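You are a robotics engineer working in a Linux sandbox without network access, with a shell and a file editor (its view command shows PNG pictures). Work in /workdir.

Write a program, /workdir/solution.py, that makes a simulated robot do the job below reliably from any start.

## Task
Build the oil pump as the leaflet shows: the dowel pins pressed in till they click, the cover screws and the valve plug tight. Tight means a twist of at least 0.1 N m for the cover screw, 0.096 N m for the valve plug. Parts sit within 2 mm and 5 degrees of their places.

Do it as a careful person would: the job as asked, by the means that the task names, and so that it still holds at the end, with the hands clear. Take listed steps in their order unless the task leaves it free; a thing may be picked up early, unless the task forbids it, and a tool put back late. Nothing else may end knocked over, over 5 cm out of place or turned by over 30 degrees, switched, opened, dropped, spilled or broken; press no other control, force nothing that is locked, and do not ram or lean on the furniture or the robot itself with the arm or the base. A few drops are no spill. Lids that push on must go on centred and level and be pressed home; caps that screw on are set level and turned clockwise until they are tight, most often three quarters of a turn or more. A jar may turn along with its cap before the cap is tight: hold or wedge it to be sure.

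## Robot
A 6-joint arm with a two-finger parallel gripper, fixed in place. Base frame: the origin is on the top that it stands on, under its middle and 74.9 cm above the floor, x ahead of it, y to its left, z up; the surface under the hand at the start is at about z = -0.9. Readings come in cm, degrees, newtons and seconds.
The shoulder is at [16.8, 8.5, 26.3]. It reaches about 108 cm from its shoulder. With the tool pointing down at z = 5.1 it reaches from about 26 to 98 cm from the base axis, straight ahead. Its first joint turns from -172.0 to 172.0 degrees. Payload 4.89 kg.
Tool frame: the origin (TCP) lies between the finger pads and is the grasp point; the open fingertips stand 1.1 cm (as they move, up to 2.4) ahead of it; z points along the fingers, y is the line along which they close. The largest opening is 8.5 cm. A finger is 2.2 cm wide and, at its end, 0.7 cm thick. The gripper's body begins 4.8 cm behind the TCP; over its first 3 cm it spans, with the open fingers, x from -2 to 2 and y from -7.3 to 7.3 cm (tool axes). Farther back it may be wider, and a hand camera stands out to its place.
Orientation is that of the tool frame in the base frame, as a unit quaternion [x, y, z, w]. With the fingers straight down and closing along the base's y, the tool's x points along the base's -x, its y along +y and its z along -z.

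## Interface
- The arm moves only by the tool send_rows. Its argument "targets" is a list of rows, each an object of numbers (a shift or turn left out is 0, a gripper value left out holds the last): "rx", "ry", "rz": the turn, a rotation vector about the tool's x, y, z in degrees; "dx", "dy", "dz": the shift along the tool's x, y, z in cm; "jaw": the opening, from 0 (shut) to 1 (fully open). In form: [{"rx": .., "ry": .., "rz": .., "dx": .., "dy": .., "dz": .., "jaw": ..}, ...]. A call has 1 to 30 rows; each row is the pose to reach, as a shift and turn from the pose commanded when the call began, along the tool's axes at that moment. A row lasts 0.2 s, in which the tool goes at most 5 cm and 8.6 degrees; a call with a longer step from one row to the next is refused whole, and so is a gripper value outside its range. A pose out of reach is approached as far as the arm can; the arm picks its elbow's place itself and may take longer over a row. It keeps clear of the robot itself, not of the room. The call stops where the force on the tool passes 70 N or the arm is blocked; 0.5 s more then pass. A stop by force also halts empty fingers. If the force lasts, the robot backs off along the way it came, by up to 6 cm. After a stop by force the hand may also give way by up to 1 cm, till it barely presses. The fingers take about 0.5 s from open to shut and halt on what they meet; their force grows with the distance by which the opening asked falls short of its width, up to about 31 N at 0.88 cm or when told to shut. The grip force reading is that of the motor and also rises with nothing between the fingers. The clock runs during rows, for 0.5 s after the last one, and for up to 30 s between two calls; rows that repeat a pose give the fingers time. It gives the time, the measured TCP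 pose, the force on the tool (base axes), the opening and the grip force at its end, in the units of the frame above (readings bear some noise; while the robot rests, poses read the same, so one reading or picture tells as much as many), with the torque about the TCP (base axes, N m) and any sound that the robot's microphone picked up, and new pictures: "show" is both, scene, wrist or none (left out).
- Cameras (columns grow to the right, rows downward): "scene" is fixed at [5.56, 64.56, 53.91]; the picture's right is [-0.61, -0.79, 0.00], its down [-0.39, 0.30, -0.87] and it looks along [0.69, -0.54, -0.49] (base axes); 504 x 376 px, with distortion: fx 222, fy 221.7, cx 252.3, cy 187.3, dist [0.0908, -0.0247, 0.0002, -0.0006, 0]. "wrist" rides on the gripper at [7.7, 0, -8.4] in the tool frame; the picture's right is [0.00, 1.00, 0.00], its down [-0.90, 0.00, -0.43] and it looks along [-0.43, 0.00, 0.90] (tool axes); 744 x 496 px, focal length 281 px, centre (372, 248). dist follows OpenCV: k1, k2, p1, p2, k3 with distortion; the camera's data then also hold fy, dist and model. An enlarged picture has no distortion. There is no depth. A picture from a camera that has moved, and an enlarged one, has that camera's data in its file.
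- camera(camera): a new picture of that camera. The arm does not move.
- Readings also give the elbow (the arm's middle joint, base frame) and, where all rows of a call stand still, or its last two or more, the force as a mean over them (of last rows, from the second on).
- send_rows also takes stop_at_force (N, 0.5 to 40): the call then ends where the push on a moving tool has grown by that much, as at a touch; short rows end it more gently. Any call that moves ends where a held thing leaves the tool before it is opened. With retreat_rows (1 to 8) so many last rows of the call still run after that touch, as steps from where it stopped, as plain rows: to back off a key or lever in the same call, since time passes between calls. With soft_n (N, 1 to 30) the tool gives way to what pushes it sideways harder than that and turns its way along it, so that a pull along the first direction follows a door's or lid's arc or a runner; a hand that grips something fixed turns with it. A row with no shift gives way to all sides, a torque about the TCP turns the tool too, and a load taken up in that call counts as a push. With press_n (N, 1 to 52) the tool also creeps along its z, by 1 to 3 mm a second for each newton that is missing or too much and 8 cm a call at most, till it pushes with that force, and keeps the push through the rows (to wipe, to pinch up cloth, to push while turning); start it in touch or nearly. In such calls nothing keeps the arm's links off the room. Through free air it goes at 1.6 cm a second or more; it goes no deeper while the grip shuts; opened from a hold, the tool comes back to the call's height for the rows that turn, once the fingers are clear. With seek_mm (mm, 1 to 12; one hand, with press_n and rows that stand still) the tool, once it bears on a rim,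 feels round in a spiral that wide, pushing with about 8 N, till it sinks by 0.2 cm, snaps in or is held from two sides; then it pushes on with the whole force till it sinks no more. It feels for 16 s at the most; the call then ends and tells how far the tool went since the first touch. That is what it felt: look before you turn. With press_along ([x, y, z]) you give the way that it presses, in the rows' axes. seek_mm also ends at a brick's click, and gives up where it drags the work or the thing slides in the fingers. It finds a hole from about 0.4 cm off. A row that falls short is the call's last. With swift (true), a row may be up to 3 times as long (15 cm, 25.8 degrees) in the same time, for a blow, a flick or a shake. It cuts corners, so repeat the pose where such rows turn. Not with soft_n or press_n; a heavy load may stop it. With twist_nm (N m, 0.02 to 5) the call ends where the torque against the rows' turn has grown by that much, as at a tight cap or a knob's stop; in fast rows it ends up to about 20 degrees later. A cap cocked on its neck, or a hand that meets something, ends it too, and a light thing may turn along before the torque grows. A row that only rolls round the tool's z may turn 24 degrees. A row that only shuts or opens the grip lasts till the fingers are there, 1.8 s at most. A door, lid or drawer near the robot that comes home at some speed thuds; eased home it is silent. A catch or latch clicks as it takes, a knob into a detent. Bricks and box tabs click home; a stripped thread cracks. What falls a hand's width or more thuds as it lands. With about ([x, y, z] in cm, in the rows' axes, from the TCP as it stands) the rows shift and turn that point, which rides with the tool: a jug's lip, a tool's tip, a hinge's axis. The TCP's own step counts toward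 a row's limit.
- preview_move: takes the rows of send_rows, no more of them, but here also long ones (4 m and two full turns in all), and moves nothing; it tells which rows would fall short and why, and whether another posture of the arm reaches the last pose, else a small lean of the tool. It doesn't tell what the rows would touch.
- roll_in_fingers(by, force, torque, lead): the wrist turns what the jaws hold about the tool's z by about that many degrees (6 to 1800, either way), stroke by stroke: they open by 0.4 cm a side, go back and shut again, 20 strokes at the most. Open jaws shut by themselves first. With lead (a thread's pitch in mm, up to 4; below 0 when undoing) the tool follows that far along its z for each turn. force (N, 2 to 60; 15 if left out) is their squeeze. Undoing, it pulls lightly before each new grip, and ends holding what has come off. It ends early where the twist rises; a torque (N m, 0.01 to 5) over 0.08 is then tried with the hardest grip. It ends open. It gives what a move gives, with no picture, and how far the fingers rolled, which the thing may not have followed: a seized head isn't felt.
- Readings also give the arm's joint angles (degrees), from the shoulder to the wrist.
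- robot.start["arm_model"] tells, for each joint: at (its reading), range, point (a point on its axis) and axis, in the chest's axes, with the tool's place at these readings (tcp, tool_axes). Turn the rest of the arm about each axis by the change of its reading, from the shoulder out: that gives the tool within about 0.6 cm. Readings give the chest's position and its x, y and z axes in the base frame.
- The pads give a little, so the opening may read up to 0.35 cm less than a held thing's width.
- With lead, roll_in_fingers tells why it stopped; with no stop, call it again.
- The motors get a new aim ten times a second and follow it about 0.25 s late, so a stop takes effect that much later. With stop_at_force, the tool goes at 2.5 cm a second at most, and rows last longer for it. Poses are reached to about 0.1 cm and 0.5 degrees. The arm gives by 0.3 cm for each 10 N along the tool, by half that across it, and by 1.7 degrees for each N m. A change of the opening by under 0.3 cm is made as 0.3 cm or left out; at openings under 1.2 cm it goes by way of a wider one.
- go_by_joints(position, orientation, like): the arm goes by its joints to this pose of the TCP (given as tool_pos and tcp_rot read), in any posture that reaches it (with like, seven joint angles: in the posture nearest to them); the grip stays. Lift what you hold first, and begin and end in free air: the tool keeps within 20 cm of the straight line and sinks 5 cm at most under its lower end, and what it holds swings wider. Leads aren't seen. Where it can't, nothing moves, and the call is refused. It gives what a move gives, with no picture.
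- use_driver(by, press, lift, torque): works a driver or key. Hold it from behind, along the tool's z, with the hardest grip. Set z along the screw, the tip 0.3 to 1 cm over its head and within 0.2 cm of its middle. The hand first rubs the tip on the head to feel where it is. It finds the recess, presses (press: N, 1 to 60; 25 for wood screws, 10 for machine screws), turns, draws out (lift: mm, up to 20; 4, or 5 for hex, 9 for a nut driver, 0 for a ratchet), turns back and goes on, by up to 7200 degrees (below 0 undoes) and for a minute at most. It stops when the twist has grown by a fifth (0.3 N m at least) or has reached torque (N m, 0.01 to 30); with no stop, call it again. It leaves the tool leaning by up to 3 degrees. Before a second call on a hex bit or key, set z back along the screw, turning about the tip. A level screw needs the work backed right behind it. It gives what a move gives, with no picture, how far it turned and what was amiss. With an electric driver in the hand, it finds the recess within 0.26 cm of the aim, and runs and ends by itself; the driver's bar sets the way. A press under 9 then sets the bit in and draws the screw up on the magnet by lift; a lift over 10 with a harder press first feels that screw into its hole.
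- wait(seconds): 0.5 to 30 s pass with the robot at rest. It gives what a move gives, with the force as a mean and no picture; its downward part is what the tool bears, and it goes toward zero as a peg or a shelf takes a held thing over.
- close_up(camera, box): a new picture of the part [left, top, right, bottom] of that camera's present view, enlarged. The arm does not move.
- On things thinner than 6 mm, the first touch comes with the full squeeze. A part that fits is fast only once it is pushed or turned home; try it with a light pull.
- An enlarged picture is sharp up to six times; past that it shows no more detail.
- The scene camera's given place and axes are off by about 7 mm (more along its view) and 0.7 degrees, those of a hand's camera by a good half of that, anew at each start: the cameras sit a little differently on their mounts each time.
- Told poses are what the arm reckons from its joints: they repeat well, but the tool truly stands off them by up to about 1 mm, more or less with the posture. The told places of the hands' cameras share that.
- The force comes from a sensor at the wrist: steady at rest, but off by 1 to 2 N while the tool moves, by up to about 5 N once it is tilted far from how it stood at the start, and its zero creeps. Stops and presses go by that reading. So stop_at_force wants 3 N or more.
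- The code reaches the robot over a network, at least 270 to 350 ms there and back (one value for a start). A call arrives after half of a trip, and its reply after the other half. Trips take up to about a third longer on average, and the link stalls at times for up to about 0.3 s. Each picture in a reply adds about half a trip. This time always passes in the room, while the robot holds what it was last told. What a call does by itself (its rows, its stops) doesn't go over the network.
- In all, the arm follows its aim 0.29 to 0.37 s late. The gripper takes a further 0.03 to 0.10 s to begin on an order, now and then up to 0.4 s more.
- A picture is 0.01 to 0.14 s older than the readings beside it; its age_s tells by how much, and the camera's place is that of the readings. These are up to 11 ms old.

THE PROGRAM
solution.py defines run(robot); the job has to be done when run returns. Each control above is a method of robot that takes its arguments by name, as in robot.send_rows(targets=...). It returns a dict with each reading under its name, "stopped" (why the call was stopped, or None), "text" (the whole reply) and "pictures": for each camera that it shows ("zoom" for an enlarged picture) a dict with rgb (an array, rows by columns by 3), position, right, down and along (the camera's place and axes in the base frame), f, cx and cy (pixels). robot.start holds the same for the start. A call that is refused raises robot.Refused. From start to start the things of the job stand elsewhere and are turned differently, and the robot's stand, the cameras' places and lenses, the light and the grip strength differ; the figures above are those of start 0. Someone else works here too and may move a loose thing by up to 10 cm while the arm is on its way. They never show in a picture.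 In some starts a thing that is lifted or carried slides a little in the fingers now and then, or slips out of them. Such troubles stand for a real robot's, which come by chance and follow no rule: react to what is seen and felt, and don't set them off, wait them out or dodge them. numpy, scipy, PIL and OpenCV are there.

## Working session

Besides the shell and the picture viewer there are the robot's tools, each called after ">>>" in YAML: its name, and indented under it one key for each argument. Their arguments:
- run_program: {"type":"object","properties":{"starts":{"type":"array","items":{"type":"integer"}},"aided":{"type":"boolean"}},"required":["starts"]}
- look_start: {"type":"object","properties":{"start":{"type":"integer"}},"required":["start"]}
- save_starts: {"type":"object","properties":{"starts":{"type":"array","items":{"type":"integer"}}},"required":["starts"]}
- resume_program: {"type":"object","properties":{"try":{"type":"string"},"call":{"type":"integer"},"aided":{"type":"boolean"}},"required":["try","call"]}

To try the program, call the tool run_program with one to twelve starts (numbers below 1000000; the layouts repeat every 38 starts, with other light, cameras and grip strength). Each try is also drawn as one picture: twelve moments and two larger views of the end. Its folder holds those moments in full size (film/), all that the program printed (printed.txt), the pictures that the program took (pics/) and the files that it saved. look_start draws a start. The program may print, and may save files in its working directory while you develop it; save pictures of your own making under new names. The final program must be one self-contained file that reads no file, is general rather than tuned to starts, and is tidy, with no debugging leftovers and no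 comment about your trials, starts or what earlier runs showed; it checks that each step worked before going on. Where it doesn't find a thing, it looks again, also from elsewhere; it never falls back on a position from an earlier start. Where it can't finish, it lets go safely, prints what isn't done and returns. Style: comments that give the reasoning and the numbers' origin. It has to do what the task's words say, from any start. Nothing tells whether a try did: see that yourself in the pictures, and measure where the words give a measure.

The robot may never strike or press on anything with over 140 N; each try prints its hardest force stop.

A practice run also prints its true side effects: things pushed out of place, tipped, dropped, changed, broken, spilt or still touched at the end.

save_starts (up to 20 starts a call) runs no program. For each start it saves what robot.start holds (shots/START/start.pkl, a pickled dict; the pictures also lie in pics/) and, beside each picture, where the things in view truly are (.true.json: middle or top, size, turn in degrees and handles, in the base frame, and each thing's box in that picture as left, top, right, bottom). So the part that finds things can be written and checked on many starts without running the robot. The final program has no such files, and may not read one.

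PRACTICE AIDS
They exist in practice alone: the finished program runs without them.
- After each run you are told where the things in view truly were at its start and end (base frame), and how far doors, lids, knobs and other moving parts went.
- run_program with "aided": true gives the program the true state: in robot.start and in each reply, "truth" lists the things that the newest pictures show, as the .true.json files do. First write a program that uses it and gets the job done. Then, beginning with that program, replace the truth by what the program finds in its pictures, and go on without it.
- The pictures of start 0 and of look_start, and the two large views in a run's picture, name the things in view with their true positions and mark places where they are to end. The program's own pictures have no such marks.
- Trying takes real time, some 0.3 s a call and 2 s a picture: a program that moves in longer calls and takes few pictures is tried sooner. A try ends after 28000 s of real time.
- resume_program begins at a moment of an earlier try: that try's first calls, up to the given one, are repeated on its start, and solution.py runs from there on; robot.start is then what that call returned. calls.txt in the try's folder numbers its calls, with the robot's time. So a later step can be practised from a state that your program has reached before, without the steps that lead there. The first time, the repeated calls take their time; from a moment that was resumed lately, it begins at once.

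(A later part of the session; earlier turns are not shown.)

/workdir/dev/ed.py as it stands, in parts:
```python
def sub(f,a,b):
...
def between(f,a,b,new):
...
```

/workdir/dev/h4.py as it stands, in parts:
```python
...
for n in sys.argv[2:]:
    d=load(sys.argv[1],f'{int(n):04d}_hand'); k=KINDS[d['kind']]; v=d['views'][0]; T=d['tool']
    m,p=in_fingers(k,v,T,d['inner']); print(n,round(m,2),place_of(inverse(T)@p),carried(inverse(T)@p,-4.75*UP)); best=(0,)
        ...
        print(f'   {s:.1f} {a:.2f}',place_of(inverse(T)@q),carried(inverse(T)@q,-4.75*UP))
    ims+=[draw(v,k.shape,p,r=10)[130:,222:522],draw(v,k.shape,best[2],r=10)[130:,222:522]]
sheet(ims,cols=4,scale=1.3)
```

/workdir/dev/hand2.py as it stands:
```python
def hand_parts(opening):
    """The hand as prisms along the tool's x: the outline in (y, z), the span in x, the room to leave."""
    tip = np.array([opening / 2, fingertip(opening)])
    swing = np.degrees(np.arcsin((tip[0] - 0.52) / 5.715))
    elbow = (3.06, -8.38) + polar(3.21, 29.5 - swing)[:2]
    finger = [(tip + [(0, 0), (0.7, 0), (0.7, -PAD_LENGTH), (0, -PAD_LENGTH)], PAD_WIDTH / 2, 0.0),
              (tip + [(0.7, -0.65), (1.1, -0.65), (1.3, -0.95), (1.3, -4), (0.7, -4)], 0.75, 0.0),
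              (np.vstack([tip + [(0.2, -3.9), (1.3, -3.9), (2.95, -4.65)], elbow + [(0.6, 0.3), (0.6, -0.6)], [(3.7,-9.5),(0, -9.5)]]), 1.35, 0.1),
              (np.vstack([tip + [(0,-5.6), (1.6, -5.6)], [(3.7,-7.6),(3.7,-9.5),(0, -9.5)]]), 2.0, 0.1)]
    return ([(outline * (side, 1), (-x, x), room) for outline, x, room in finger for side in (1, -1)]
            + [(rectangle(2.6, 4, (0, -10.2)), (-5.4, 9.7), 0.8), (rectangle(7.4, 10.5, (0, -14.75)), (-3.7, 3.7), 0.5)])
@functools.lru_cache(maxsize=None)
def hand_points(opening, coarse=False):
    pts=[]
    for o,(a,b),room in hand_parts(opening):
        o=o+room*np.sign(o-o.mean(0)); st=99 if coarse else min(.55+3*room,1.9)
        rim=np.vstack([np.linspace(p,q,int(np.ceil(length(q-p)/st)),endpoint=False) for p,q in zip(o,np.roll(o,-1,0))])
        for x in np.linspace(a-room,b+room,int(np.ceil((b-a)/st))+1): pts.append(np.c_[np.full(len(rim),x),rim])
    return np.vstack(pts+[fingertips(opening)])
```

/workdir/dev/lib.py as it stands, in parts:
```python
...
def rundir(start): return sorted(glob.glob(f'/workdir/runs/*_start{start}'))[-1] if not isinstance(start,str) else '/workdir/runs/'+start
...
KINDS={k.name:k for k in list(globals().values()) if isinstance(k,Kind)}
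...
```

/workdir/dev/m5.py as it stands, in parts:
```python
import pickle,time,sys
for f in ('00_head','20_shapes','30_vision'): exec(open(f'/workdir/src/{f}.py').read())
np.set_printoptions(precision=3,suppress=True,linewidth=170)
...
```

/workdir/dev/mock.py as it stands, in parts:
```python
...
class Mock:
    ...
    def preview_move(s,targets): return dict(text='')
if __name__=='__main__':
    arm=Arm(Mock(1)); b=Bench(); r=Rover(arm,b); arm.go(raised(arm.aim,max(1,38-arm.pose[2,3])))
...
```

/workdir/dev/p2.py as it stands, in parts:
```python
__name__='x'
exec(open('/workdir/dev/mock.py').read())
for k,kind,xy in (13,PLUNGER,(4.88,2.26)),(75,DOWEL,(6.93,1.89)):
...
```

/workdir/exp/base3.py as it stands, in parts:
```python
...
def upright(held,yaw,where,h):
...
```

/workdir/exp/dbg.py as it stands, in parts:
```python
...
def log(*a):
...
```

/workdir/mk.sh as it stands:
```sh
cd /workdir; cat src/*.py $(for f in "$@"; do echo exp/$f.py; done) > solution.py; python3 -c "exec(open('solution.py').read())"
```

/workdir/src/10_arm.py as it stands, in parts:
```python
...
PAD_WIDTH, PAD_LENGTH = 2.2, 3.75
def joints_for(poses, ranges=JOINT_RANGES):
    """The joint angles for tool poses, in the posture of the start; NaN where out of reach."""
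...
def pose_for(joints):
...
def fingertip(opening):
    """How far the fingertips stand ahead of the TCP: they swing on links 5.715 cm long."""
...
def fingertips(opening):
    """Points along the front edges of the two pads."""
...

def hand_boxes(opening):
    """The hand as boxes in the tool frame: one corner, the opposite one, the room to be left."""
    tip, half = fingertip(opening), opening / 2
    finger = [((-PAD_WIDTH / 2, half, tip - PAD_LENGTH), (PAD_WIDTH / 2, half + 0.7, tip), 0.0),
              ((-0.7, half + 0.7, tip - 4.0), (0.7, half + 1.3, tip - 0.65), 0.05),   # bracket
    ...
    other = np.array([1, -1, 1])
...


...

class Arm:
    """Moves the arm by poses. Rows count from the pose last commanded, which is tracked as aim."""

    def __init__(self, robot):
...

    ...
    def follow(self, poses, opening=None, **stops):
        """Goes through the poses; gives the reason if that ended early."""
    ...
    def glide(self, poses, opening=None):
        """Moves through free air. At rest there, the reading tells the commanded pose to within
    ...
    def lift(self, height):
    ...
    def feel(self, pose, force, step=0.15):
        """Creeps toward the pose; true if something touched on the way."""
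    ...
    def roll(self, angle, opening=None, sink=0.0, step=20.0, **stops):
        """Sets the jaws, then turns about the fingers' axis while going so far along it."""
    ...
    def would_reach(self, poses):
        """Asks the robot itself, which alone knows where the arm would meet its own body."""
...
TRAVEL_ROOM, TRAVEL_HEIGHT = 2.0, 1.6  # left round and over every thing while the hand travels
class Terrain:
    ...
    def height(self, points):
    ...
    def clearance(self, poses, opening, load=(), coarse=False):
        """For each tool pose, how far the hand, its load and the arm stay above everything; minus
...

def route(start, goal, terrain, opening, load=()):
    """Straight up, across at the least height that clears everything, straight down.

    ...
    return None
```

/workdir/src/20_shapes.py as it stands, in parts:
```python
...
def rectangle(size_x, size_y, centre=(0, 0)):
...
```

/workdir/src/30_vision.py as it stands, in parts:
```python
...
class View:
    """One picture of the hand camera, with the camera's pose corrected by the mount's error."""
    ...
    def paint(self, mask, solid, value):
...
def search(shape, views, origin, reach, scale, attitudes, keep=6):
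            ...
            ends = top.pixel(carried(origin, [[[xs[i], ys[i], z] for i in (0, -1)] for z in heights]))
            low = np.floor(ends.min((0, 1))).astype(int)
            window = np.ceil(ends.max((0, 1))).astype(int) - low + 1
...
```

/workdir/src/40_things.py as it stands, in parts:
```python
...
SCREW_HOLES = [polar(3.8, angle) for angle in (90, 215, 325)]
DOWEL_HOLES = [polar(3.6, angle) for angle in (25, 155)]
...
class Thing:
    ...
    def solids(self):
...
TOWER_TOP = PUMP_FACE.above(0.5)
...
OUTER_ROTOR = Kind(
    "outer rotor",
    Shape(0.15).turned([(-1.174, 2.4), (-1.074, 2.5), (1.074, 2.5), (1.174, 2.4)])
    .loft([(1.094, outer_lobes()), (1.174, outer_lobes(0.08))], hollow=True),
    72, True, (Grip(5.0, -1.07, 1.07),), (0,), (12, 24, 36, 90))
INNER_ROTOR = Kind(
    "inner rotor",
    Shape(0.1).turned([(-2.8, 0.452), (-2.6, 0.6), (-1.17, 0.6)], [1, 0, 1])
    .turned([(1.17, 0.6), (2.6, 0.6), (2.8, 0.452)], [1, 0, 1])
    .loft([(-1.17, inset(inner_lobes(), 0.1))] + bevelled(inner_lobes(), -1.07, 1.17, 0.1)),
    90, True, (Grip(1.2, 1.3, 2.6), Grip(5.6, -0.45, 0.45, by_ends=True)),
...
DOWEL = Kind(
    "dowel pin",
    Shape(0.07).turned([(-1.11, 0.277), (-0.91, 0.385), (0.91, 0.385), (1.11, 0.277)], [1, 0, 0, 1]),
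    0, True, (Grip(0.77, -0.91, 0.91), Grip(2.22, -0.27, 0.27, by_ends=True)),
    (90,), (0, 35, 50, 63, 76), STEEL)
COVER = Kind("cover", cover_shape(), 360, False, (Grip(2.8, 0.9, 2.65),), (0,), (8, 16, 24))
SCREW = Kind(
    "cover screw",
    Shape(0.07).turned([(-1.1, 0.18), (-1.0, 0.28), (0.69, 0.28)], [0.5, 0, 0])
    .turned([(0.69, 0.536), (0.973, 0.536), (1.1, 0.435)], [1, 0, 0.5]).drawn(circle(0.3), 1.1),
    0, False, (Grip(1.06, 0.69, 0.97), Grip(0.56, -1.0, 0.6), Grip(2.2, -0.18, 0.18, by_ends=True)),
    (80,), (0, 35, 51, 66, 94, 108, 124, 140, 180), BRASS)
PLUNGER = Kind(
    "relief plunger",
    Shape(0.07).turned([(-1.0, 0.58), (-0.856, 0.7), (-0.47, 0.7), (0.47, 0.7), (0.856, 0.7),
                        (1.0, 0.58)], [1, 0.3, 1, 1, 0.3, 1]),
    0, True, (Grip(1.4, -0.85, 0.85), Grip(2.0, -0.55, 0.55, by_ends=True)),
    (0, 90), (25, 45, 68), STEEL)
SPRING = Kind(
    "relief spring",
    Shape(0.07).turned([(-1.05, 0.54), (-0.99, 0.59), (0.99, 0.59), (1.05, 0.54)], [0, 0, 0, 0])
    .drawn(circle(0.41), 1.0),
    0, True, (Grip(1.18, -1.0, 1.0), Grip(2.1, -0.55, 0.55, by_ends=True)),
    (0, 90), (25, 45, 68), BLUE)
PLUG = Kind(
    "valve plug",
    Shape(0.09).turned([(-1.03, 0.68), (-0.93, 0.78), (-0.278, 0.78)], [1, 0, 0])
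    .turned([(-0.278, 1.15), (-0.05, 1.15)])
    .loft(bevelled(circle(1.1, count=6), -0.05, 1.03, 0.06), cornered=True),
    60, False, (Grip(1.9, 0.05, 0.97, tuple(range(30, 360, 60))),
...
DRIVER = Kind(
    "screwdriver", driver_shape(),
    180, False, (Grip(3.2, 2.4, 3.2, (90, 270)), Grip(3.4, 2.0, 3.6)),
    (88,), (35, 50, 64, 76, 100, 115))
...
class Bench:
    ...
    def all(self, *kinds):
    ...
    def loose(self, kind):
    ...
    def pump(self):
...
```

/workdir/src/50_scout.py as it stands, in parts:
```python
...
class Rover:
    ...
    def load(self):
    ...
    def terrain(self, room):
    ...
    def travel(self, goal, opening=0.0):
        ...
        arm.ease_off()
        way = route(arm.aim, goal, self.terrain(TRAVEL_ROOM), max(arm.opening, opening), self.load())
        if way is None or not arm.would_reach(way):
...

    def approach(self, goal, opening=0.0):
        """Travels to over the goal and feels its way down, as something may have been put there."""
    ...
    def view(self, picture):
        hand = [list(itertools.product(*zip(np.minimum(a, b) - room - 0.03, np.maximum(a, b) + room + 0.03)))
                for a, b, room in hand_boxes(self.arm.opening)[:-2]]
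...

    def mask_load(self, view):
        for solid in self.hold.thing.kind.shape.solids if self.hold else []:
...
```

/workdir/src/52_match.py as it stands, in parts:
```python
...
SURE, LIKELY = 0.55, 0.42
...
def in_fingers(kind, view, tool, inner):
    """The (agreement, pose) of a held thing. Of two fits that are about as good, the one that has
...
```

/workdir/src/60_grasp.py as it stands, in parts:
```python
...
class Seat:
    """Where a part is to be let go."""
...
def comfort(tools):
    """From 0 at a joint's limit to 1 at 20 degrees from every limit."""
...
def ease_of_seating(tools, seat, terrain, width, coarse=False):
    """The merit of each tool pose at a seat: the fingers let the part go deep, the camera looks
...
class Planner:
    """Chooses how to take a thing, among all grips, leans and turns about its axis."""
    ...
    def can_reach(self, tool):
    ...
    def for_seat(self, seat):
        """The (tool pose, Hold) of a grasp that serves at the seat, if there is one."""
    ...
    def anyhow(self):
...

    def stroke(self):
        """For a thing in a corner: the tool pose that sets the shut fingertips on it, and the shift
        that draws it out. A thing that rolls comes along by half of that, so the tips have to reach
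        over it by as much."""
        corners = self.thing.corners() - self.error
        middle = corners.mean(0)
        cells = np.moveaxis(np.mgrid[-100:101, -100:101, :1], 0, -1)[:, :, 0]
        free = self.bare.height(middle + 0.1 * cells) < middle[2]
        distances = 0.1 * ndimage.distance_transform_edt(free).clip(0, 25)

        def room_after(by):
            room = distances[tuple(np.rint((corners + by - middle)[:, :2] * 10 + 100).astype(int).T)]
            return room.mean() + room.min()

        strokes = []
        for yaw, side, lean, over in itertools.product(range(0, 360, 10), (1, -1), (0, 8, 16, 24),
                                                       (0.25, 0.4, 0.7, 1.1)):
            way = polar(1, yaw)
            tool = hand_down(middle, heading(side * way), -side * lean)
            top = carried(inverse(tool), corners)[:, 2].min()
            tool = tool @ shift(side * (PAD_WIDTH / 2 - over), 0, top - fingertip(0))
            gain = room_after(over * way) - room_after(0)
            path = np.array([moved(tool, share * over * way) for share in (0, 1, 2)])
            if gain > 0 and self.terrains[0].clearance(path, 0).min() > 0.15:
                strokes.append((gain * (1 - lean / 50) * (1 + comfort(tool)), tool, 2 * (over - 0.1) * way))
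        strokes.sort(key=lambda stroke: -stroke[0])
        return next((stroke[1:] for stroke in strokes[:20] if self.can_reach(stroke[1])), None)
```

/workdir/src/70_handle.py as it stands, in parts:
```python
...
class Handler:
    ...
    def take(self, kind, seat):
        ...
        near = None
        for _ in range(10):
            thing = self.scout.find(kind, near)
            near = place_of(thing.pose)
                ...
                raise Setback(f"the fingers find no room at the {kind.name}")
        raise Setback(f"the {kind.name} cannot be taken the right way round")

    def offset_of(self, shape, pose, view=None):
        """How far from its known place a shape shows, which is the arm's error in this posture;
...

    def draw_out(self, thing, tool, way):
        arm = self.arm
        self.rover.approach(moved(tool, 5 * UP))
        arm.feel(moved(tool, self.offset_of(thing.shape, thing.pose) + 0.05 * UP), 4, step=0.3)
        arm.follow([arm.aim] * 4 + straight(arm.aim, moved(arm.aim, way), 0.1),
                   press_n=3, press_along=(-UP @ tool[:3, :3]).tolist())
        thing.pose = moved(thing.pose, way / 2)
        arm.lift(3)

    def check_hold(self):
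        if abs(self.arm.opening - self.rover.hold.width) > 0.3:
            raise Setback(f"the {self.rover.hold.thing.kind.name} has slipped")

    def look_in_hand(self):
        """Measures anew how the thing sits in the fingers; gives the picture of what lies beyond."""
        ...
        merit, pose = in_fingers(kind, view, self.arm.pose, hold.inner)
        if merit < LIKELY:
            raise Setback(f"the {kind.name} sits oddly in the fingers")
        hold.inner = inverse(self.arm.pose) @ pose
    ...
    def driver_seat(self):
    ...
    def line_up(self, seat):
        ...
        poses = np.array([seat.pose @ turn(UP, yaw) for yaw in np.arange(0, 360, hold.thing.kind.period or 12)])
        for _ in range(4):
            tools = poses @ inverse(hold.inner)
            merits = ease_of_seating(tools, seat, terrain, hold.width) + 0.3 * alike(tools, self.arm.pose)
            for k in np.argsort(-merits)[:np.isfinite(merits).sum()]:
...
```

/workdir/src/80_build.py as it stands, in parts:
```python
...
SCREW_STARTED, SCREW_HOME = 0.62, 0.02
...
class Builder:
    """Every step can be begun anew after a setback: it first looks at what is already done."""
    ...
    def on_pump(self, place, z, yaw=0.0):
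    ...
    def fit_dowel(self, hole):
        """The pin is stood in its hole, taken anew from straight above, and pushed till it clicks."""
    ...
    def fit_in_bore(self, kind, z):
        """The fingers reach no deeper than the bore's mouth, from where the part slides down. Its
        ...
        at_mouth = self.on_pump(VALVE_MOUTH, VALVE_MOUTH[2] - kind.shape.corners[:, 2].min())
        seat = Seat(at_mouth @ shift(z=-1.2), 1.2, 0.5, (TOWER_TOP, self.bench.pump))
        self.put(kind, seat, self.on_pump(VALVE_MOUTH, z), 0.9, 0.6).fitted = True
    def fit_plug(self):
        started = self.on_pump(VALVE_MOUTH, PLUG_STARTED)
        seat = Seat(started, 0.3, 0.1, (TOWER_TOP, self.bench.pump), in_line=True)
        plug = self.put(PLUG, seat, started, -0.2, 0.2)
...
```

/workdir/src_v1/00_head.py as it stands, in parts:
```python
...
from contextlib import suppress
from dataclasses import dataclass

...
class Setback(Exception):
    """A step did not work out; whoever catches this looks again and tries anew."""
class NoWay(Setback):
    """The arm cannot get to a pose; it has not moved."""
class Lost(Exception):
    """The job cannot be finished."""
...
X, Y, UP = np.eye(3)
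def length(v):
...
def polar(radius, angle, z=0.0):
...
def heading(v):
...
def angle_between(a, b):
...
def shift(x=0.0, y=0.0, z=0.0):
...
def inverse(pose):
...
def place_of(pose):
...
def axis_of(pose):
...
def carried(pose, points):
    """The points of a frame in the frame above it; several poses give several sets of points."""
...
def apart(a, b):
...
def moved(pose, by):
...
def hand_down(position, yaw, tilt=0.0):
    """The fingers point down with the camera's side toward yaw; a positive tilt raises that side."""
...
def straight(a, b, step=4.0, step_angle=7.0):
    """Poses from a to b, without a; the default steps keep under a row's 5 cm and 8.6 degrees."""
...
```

View /workdir/pics/m.png

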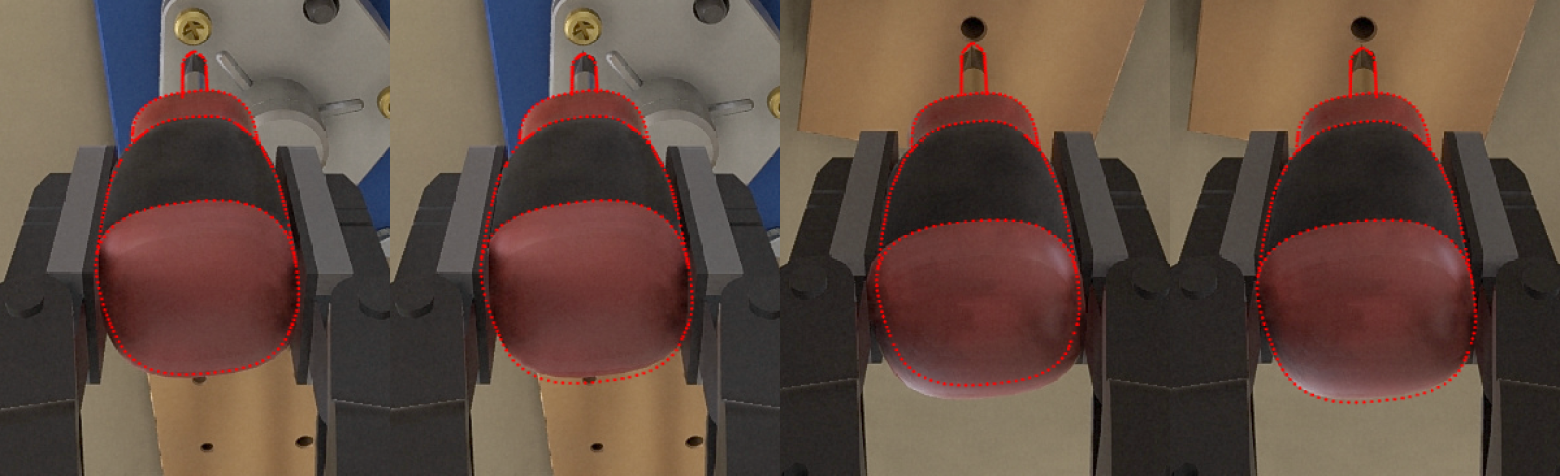

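```bash
cd /workdir; cp -r src src_v2; cat dev/ed.py; cat > dev/e1.py <<'E'
exec(open('dev/ed.py').read())
between('10_arm','def hand_boxes(opening):','class Arm:','''def hand_parts(opening):
    """The hand as convex prisms along the tool's x: (outline in y and z, from x, to x). The pads
    are exact; what lies behind them is drawn ever more amply."""
    tip = np.array([opening / 2, fingertip(opening)])
    bend = (3.06, -8.38) + polar(3.21, 29.5 - np.degrees(np.arcsin((tip[0] - 0.52) / 5.715)))[:2]
    pad = tip + [(0, 0), (0.7, 0), (0.7, -PAD_LENGTH), (0, -PAD_LENGTH)]
    bracket = tip + [(0.7, -0.6), (1.15, -0.6), (1.35, -0.9), (1.35, -4), (0.7, -4)]
    links = np.vstack([tip + [(0.1, -3.8), (1.4, -3.8), (3.05, -4.5)],
                       bend + [(0.8, 0.4), (0.8, -0.8)], [(3.7, -9.5), (0.6, -8.4)]])
    inner_link = np.array([(tip[0] - 0.3, -3.9), (tip[0] + 1.7, -3.9), (2.3, -8), (0.5, -8)])
    finger = (pad, PAD_WIDTH / 2), (bracket, 0.75), (links, 1.45), (inner_link, 2.1)
    palm = rectangle(8, 5, (0, -7.2)), -2.2, 2.2
    camera = rectangle(4.2, 5.6, (0, -10.2)), -6.2, 10.5
    body = rectangle(8.4, 12, (0, -14.5)), -4.2, 4.2
    return [(outline * (side, 1), -x, x) for outline, x in finger for side in (1, -1)] + [
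        palm, camera, body]


def prism(outline, xs):
    return np.vstack([np.c_[np.full(len(outline), x), outline] for x in xs])


@functools.lru_cache(maxsize=None)
def hand_points(opening, coarse=False):
    """Points all over the hand, set more closely on the fingers; or its corners only."""
    points = [fingertips(opening)]
    for outline, low, high in hand_parts(opening):
        if coarse:
            points.append(prism(outline, (low, high)))
            continue
        step = 0.55 if high < 1.2 else 0.8 if high < 2 else 1.7
        rim = np.vstack([np.linspace(a, b, int(length(b - a) / step) + 1, endpoint=False)
                         for a, b in zip(outline, np.roll(outline, 1, 0))])
        points.append(prism(rim, np.linspace(low, high, round((high - low) / step) + 1)))
        if step > 0.55:
            inner = [rim[::k] + share * (rim.mean(0) - rim[::k]) for k, share in ((2, 0.35), (4, 0.7))]
            points.append(prism(np.vstack(inner), (low, high)))
    return np.vstack(points)


''')
sub('10_arm','''def route(start''','''def upright(pose):
    """A pose high up with the fingers straight down, but with the same pan and roll. Here the hand
    can roll without its camera meeting the arm."""
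    pan, *_, roll = np.nan_to_num(joints_for(pose))
    return pose_for((pan, 10, 100, 110, 90, roll))


def route(start''')
between('50_scout','        way = route(arm.aim, goal','    def approach','''        terrain, widest = self.terrain(TRAVEL_ROOM), max(arm.opening, opening)
        for stops in [goal], [upright(arm.aim), upright(goal), goal]:
            legs = [route(a, b, terrain, widest, self.load()) for a, b in zip([arm.aim] + stops, stops)]
            if all(legs) and arm.would_reach(sum(legs, [])):
                return arm.glide(sum(legs, []), None if self.hold else opening)
        raise NoWay("there is no free way to a pose")

''')
between('50_scout','        hand = [list(itertools','    def mask_load','''        hand = [prism(outline, (low - 0.05, high + 0.05))
                for outline, low, high in hand_parts(self.arm.opening)[:-2]]
        return View(picture, self.mount, [carried(self.arm.pose, part) for part in hand])

''')
sub('30_vision','''            low = np.floor(ends.min''','''            ends = np.clip(ends, 0, 2 * top.half)
            low = np.floor(ends.min''')
between('60_grasp','    def stroke(self):',None,'''    def stroke(self):
        """For a thing in a corner: the tool pose that sets the shut fingertips on it, and the shift
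        by which they then sweep outward. They have no more friction on it than the ground has and
        cannot drag it, so a lying thing is rolled, and a standing one is tipped by its outer rim."""
        skin = np.vstack([np.vstack(np.linspace(*np.split(solid - self.error, 2), 8))
                          for solid in self.thing.solids()])
        middle, axis = skin.mean(0), axis_of(self.thing.pose)
        cells = np.moveaxis(np.mgrid[-100:101, -100:101, :1], 0, -1)[:, :, 0]
        heights = self.bare.height(middle + 0.1 * cells) - middle[2]
        rooms = sum(ndimage.distance_transform_edt(heights < z).clip(0, 30) for z in (0, 4))

        def room_after(by):
            room = rooms[tuple(np.rint((skin + by - middle)[:, :2] * 10 + 100).astype(int).T)]
            return room.mean() + room.min()

        if abs(axis[2]) > 0.9:
            yaws, leans, overlaps = range(0, 360, 15), (7, 11), (-0.1,)
        else:
            yaws, leans, overlaps = heading(axis) + np.array([90, 270]), (0, 4, 8, 14), (0.25, 0.4, 0.7, 1.1)
        gains = {yaw: room_after(polar(1, yaw)) - room_after(0) for yaw in yaws}
        strokes = []
        for yaw, skew, side, lean, overlap, aside in itertools.product(
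                [yaw for yaw in yaws if gains[yaw] > 0], (0, -15, 15), (1, -1), leans, overlaps,
                (0, -0.4, 0.4, -0.8, 0.8)):
            tool = hand_down(middle, yaw + skew + 180 * (side < 0), -side * lean)
            tool = tool @ shift(side * (PAD_WIDTH / 2 - overlap), aside)
            x, y, z = carried(inverse(tool), skin).T
            under = (np.abs(x) < PAD_WIDTH / 2) & (np.abs(y) < 0.5)
            if not under.any() or z[under].min() > z.min() + 0.2:
                continue
            tool = tool @ shift(z=z[under].min() - fingertip(0))
            path = np.array([moved(tool, polar(way, yaw)) for way in (0, 1.2, 2.5)])
            if self.terrains[0].clearance(path, 0).min() > 0.25:
                merit = (1 - lean / 18) * (1 - abs(skew) / 50) * (1 - abs(aside) / 2) * (overlap + 0.3)
                strokes.append((gains[yaw] * merit * (1 + comfort(tool)), tool, polar(2.5, yaw)))
        strokes.sort(key=lambda stroke: -stroke[0])
        return next((stroke[1:] for stroke in strokes[:20] if self.can_reach(stroke[1])), None)


''')
between('70_handle','    def draw_out(self','    def check_hold','''    def draw_out(self, thing, tool, way):
        """The arm's give makes about 4 N of going 0.2 cm too deep. The sweep is quick, so that a
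        round thing rolls on by itself."""
        arm = self.arm
        self.rover.approach(moved(tool, 5 * UP))
        tool = moved(tool, self.offset_of(thing.shape, thing.pose))
        if arm.feel(moved(tool, 0.3 * UP), 5, step=0.5):
            raise Setback(f"the fingers met something beside the {thing.kind.name}")
        arm.follow(straight(arm.aim, moved(tool, -0.2 * UP), 0.15))
        arm.follow([moved(arm.aim, way)])
        thing.pose = moved(thing.pose, way / 3)
        arm.lift(3)

''')
sub('70_handle','''        for _ in range(10):
            thing = self.scout.find''','''        for _ in range(16):
            thing = self.scout.find''')
sub('70_handle','raise Setback(f"the {kind.name} cannot be taken the right way round")','raise Lost(f"the {kind.name} cannot be taken the right way round")')
sub('70_handle','''        if merit < LIKELY:
            raise Setback(f"the {kind.name} sits oddly''','''        if merit < 0.8 * LIKELY:  # the fingers hide some of it
            raise Setback(f"the {kind.name} sits oddly''')
sub('80_build','(TOWER_TOP, self.bench.pump), in_line=True)','(TOWER_TOP, self.bench.pump))')
sub('70_handle','''        for _ in range(4):
            tools = poses @ inverse(hold.inner)
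            merits = ease_of_seating(tools, seat, terrain''','''        lenient = replace(seat, shortfall=seat.shortfall + 0.1)  # a grasp never turns out quite as planned
        for _ in range(4):
            tools = poses @ inverse(hold.inner)
            merits = ease_of_seating(tools, lenient, terrain''')
sub('00_head','import dataclass','import dataclass, replace')
E
python3 dev/e1.py; bash mk.sh dbg dbg2; python3 dev/h4.py 035_start13 782 805 | cut -c1-80
```

```text
def sub(f,a,b):
    f='/workdir/src/'+f if '/' not in f else f
    s=open(f).read(); assert s.count(a)==1,(f,a,s.count(a)); open(f,'w').write(s.replace(a,b))
def between(f,a,b,new):
    f='/workdir/src/'+f if '/' not in f else f
    s=open(f).read(); i=s.index(a); j=s.index(b,i) if b else len(s); open(f,'w').write(s[:i]+new+s[j:])
782 0.74 [-0.04 -0.01  3.57] [ 0.06 -0.01  8.32]
   -1.6 0.53 [ 0.67 -0.07  2.12] [ 0.47 -0.03  6.87]
   -1.3 0.56 [ 0.53 -0.06  2.39] [ 0.39 -0.03  7.14]
   -1.0 0.62 [ 0.4  -0.04  2.66] [ 0.31 -0.02  7.41]
   -0.7 0.72 [ 0.27 -0.03  2.93] [ 0.24 -0.02  7.68]
   -0.4 0.77 [ 0.13 -0.02  3.21] [ 0.16 -0.01  7.96]
   -0.1 0.76 [ 0.   -0.01  3.48] [ 0.08 -0.01  8.23]
   0.2 0.73 [-0.13  0.    3.75] [ 0.01 -0.    8.5 ]
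   0.5 0.67 [-0.26  0.01  4.02] [-0.07  0.    8.76]
805 0.69 [-0.15  0.06  3.09] [0.15 0.04 7.83]
   -1.6 0.58 [ 0.58 -0.02  1.66] [0.52 0.01 6.41]
   -1.3 0.59 [0.45 0.   1.92] [0.44 0.01 6.67]
   -1.0 0.67 [0.31 0.01 2.19] [0.37 0.02 6.94]
   -0.7 0.72 [0.17 0.03 2.46] [0.3  0.02 7.21]
   -0.4 0.72 [0.04 0.04 2.73] [0.24 0.03 7.48]
   -0.1 0.70 [-0.1   0.05  3.  ] [0.17 0.03 7.74]
   0.2 0.66 [-0.24  0.06  3.27] [0.11 0.04 8.01]
   0.5 0.61 [-0.38  0.08  3.54] [0.04 0.05 8.27]Traceback (most recent call last):
  File "/workdir/dev/e1.py", line 2, in <module>
    between('10_arm','def hand_boxes(opening):','class Arm:','''def hand_parts(opening):
    ~~~~~~~^^^^^^^^^^^^^^^^^^^^^^^^^^^^^^^^^^^^^^^^^^^^^^^^^^^^^^^^^^^^^^^^^^^^^^^^^^^^^
        """The hand as convex prisms along the tool's x: (outline in y and z, from x, to x). The pads
        ^^^^^^^^^^^^^^^^^^^^^^^^^^^^^^^^^^^^^^^^^^^^^^^^^^^^^^^^^^^^^^^^^^^^^^^^^^^^^^^^^^^^^^^^^^^^^
    ...<37 lines>...
    
    
    ''')
    ^^^^
  File "<string>", line 6, in between
FileNotFoundError: [Errno 2] No such file or directory: '/workdir/src/10_arm'
```

```bash
cd /workdir; sed -i "s#f='/workdir/src/'+f if#f='/workdir/src/'+f.removesuffix('.py')+'.py' if#" dev/ed.py; python3 dev/e1.py && bash mk.sh dbg dbg2
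cat >> dev/lib.py <<'E'
def hand_case(run,n):
    d=load(run,f'{int(n):04d}_hand'); v=d['views'][0]
    d['opening']=float([l for l in open(rundir(run)+'/log.txt') if l.startswith(f'[{int(n)} ') and 'in hand' in l][0].split()[-1])
    v.usable[:]=1
    for o,a,b in hand_parts(d['opening'])[:-2]: v.paint(v.usable,carried(d['tool'],prism(o,(a-.05,b+.05))),0)
    return d
E
sed -i "s/d=load(sys.argv\[1\],f'{int(n):04d}_hand')/d=hand_case(sys.argv[1],n)/; s/ims+=\[draw(v,k.shape,p,r=10)\[130:,222:522\],draw(v,k.shape,best\[2\],r=10)\[130:,222:522\]\]/im=draw(v,k.shape,p,r=10); im[...,2]+=np.uint8(50*(v.usable==0)); ims+=[im[130:,122:622]]/; s/cols=4/cols=2/" dev/h4.py; python3 dev/h4.py 035_start13 782 789 | cut -c1-80; python3 -c "
exec(open('dev/lib.py').read()); print(len(hand_points(2.0)),len(hand_points(2.0,True)))"
```

```text
782 0.8 [ 0.02 -0.01  3.43] [ 0.1  -0.01  8.18]
   -1.6 0.52 [ 0.73 -0.08  1.99] [ 0.51 -0.03  6.73]
   -1.3 0.54 [ 0.6  -0.07  2.26] [ 0.43 -0.03  7.01]
   -1.0 0.56 [ 0.46 -0.05  2.53] [ 0.35 -0.02  7.28]
   -0.7 0.60 [ 0.33 -0.04  2.8 ] [ 0.27 -0.02  7.55]
   -0.4 0.66 [ 0.2  -0.02  3.07] [ 0.2  -0.02  7.82]
   -0.1 0.72 [ 0.07 -0.02  3.34] [ 0.12 -0.01  8.09]
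   0.2 0.64 [-0.06 -0.01  3.61] [ 0.05 -0.    8.36]
   0.5 0.60 [-0.2   0.01  3.88] [-0.03 -0.    8.63]
789 0.8 [0.13 0.04 2.54] [0.29 0.04 7.29]
   -1.6 0.51 [ 0.87 -0.03  1.11] [0.66 0.02 5.85]
   -1.3 0.55 [ 0.73 -0.01  1.38] [0.59 0.03 6.12]
   -1.0 0.58 [ 0.59 -0.    1.64] [0.52 0.03 6.39]
   -0.7 0.63 [0.45 0.02 1.91] [0.45 0.03 6.66]
   -0.4 0.69 [0.32 0.03 2.18] [0.38 0.04 6.93]
   -0.1 0.75 [0.18 0.04 2.45] [0.31 0.04 7.2 ]
   0.2 0.68 [0.04 0.04 2.72] [0.24 0.05 7.47]
   0.5 0.64 [-0.09  0.05  2.99] [0.18 0.04 7.73]
1340 142
```

View /workdir/pics/m.png

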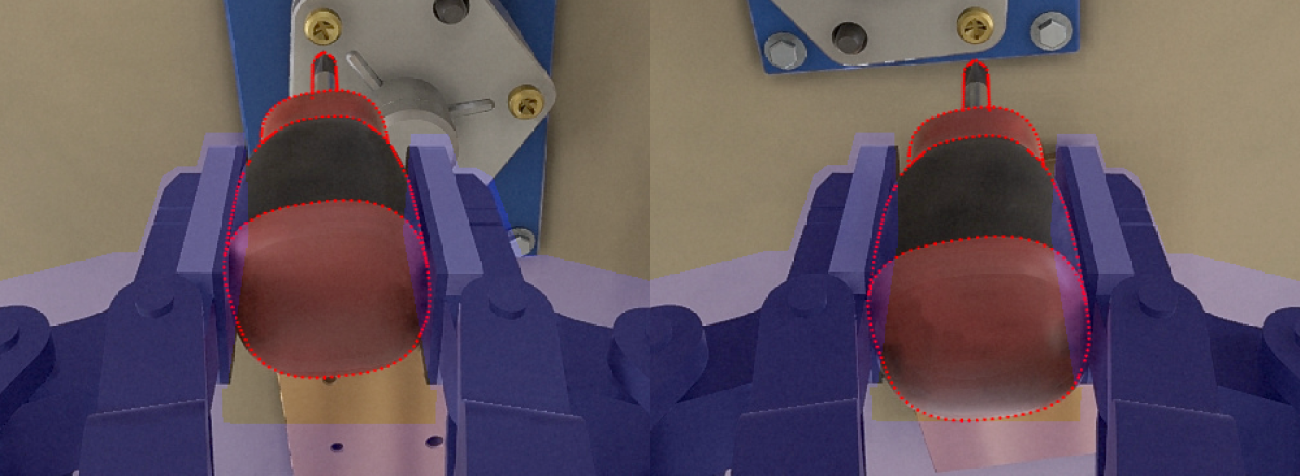

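```bash
cd /workdir; cat > dev/p3.py <<'E'
exec(open('/workdir/dev/mock.py').read())
class Stop(Exception): pass
def builder_for(d):
    B=Builder(Mock(1)); b=d['bench']; B.bench.things=b.things; B.bench.floor=b.floor; B.bench.unseen=b.unseen
    B.arm.aim=pose_for((heading(place_of(b.pump)),10,100,110,90,0)); return B
def seat_for(B,kind):
    def put(k,seat,*a): B.seat=seat; raise Stop
    B.put=put
    if kind is DRIVER: return B.handler.driver_seat()
    with suppress(Stop):
        if kind is SCREW: return Seat(B.on_pump(SCREW_HOLES[0],SCREW_STARTED),1.11,.4,None)
        {OUTER_ROTOR:B.fit_outer_rotor,INNER_ROTOR:B.fit_inner_rotor,DOWEL:lambda:B.fit_dowel(DOWEL_HOLES[0]),COVER:B.fit_cover,PLUNGER:lambda:B.fit_in_bore(PLUNGER,0),SPRING:lambda:B.fit_in_bore(SPRING,0),PLUG:B.fit_plug}[kind]()
    return B.seat
def plan(B,th):
    t=time.time(); P=Planner(B.rover,th); g=P.for_seat(seat_for(B,th.kind)); how='seat'
    if not g: g=P.anyhow(); how='anyhow'
    if g: T,h=g; r=f'{how} w{h.width} open{h.opening:.1f} lean{angle_between(axis_of(inverse(h.inner)),-UP):.0f} tilt{angle_between(axis_of(T),-UP):.0f}'
    else:
        s=P.stroke(); r='NONE'
        if s: r=f'stroke lean{angle_between(axis_of(s[0]),-UP):.0f} thing in tool {carried(inverse(s[0]),place_of(th.pose))} way {s[1]@B.bench.pump[:3,:3]}'
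    return r+f' {time.time()-t:.1f}s'
if __name__=='__main__':
  for a in sys.argv[1:]:
    d=load(*a.split(':')); B=builder_for(d); th=min(B.bench.loose(KINDS[d['kind']]),key=lambda t:apart(t.pose,d['pose'])); th.pose=d['pose']
    print(a,d['kind'],plan(B,th))
E
python3 dev/p3.py 035_start37:{0298,0674,0708,0791}_locate 035_start13:{1035,1138,0864,0260}_locate 035_start20:0839_locate
cat > dev/h5.py <<'E'
exec(open('/workdir/dev/lib.py').read())
for run in sys.argv[1:]:
    L={}
    for l in open(rundir(run)+'/log.txt'):
        if 'in hand' in l: L[int(l[1:].split()[0])]=l
    for n in list(L)[:34]:
        d=hand_case(run,n); m,p=in_fingers(KINDS[d['kind']],d['views'][0],d['tool'],d['inner']); q=inverse(d['tool'])@p
        old=np.array(L[n].split('[')[2].split(']')[0].split(),float); om=float(L[n].split()[-2])
        if length(old-place_of(q-d['inner']))>.08 or abs(om-m)>.08: print(run,n,d['kind'],old,om,'->',place_of(q-d['inner']),round(m,2))
E
time python3 dev/h5.py 035_start5 035_start20
```

```text
[ 42.6  -29.83  52.  ] [-52.31   7.09  83.85  86.88  91.26 -17.27] 21
[52. -0. 52.] [-14.1    5.43  85.69  87.    91.04 -14.06] 31
[42.6  29.83 52.  ] [ 24.73   7.1   83.81  86.72  90.76 -10.24] 41
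[33.   57.16 52.  ] [53.45 31.1  51.33 78.2  90.49 -6.54] 51
[-15.39  42.29  52.  ] [102.     7.3   83.57  86.66  90.59  -7.98] 68
[-15.39 -42.29  52.  ] [-129.51    7.29   83.64   86.92   91.42  -19.46] 122
035_start37:0298_locate dowel pin stroke lean0 thing in tool [-0.85 -0.8   2.84] way [-1.06  2.27  0.  ] 1.1s
035_start37:0674_locate dowel pin stroke lean4 thing in tool [-0.   -0.4   2.79] way [-0.87  2.34  0.  ] 0.8s
035_start37:0708_locate dowel pin stroke lean0 thing in tool [-0.   -0.4   2.83] way [-0.79  2.37  0.  ] 0.9s
035_start37:0791_locate dowel pin stroke lean0 thing in tool [-0.   -0.8   2.82] way [-0.8   2.37  0.  ] 0.9s
035_start13:1035_locate relief plunger stroke lean7 thing in tool [-1.2  -0.    3.51] way [1.66 1.87 0.  ] 1.4s
035_start13:1138_locate relief plunger stroke lean7 thing in tool [-1.2   0.    3.51] way [1.12 2.24 0.  ] 1.1s
035_start13:0864_locate screwdriver stroke lean0 thing in tool [ 0.   -1.75  4.5 ] way [-0.46 -2.46  0.  ] 1.2s
035_start13:0260_locate outer rotor seat w5.0 open6.5 lean0 tilt0 1.6s
035_start20:0839_locate valve plug seat w2.1 open3.6 lean30 tilt63 0.7s
035_start5 363 dowel pin [-0.02  0.01 -0.  ] 0.58 -> [-0.02 -0.02  0.  ] 0.8
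035_start5 864 relief plunger [-0.26 -0.02  0.31] 0.67 -> [-0.03 -0.05  0.01] 0.65
035_start5 933 relief plunger [-0.23 -0.01  0.31] 0.68 -> [ 0.   -0.04  0.04] 0.63
035_start5 956 relief plunger [ 0.1  -0.   -0.16] 0.78 -> [ 0.24 -0.01 -0.31] 0.83
real	0m33.594s
user	0m33.195s
sys	0m0.292s
```

```bash
cd /workdir; rm resume.txt; sed -i "s/^if __name__=='__main__':/if 0:/" dev/mock.py; bash mk.sh dbg dbg2
```

```text
(no output)
```

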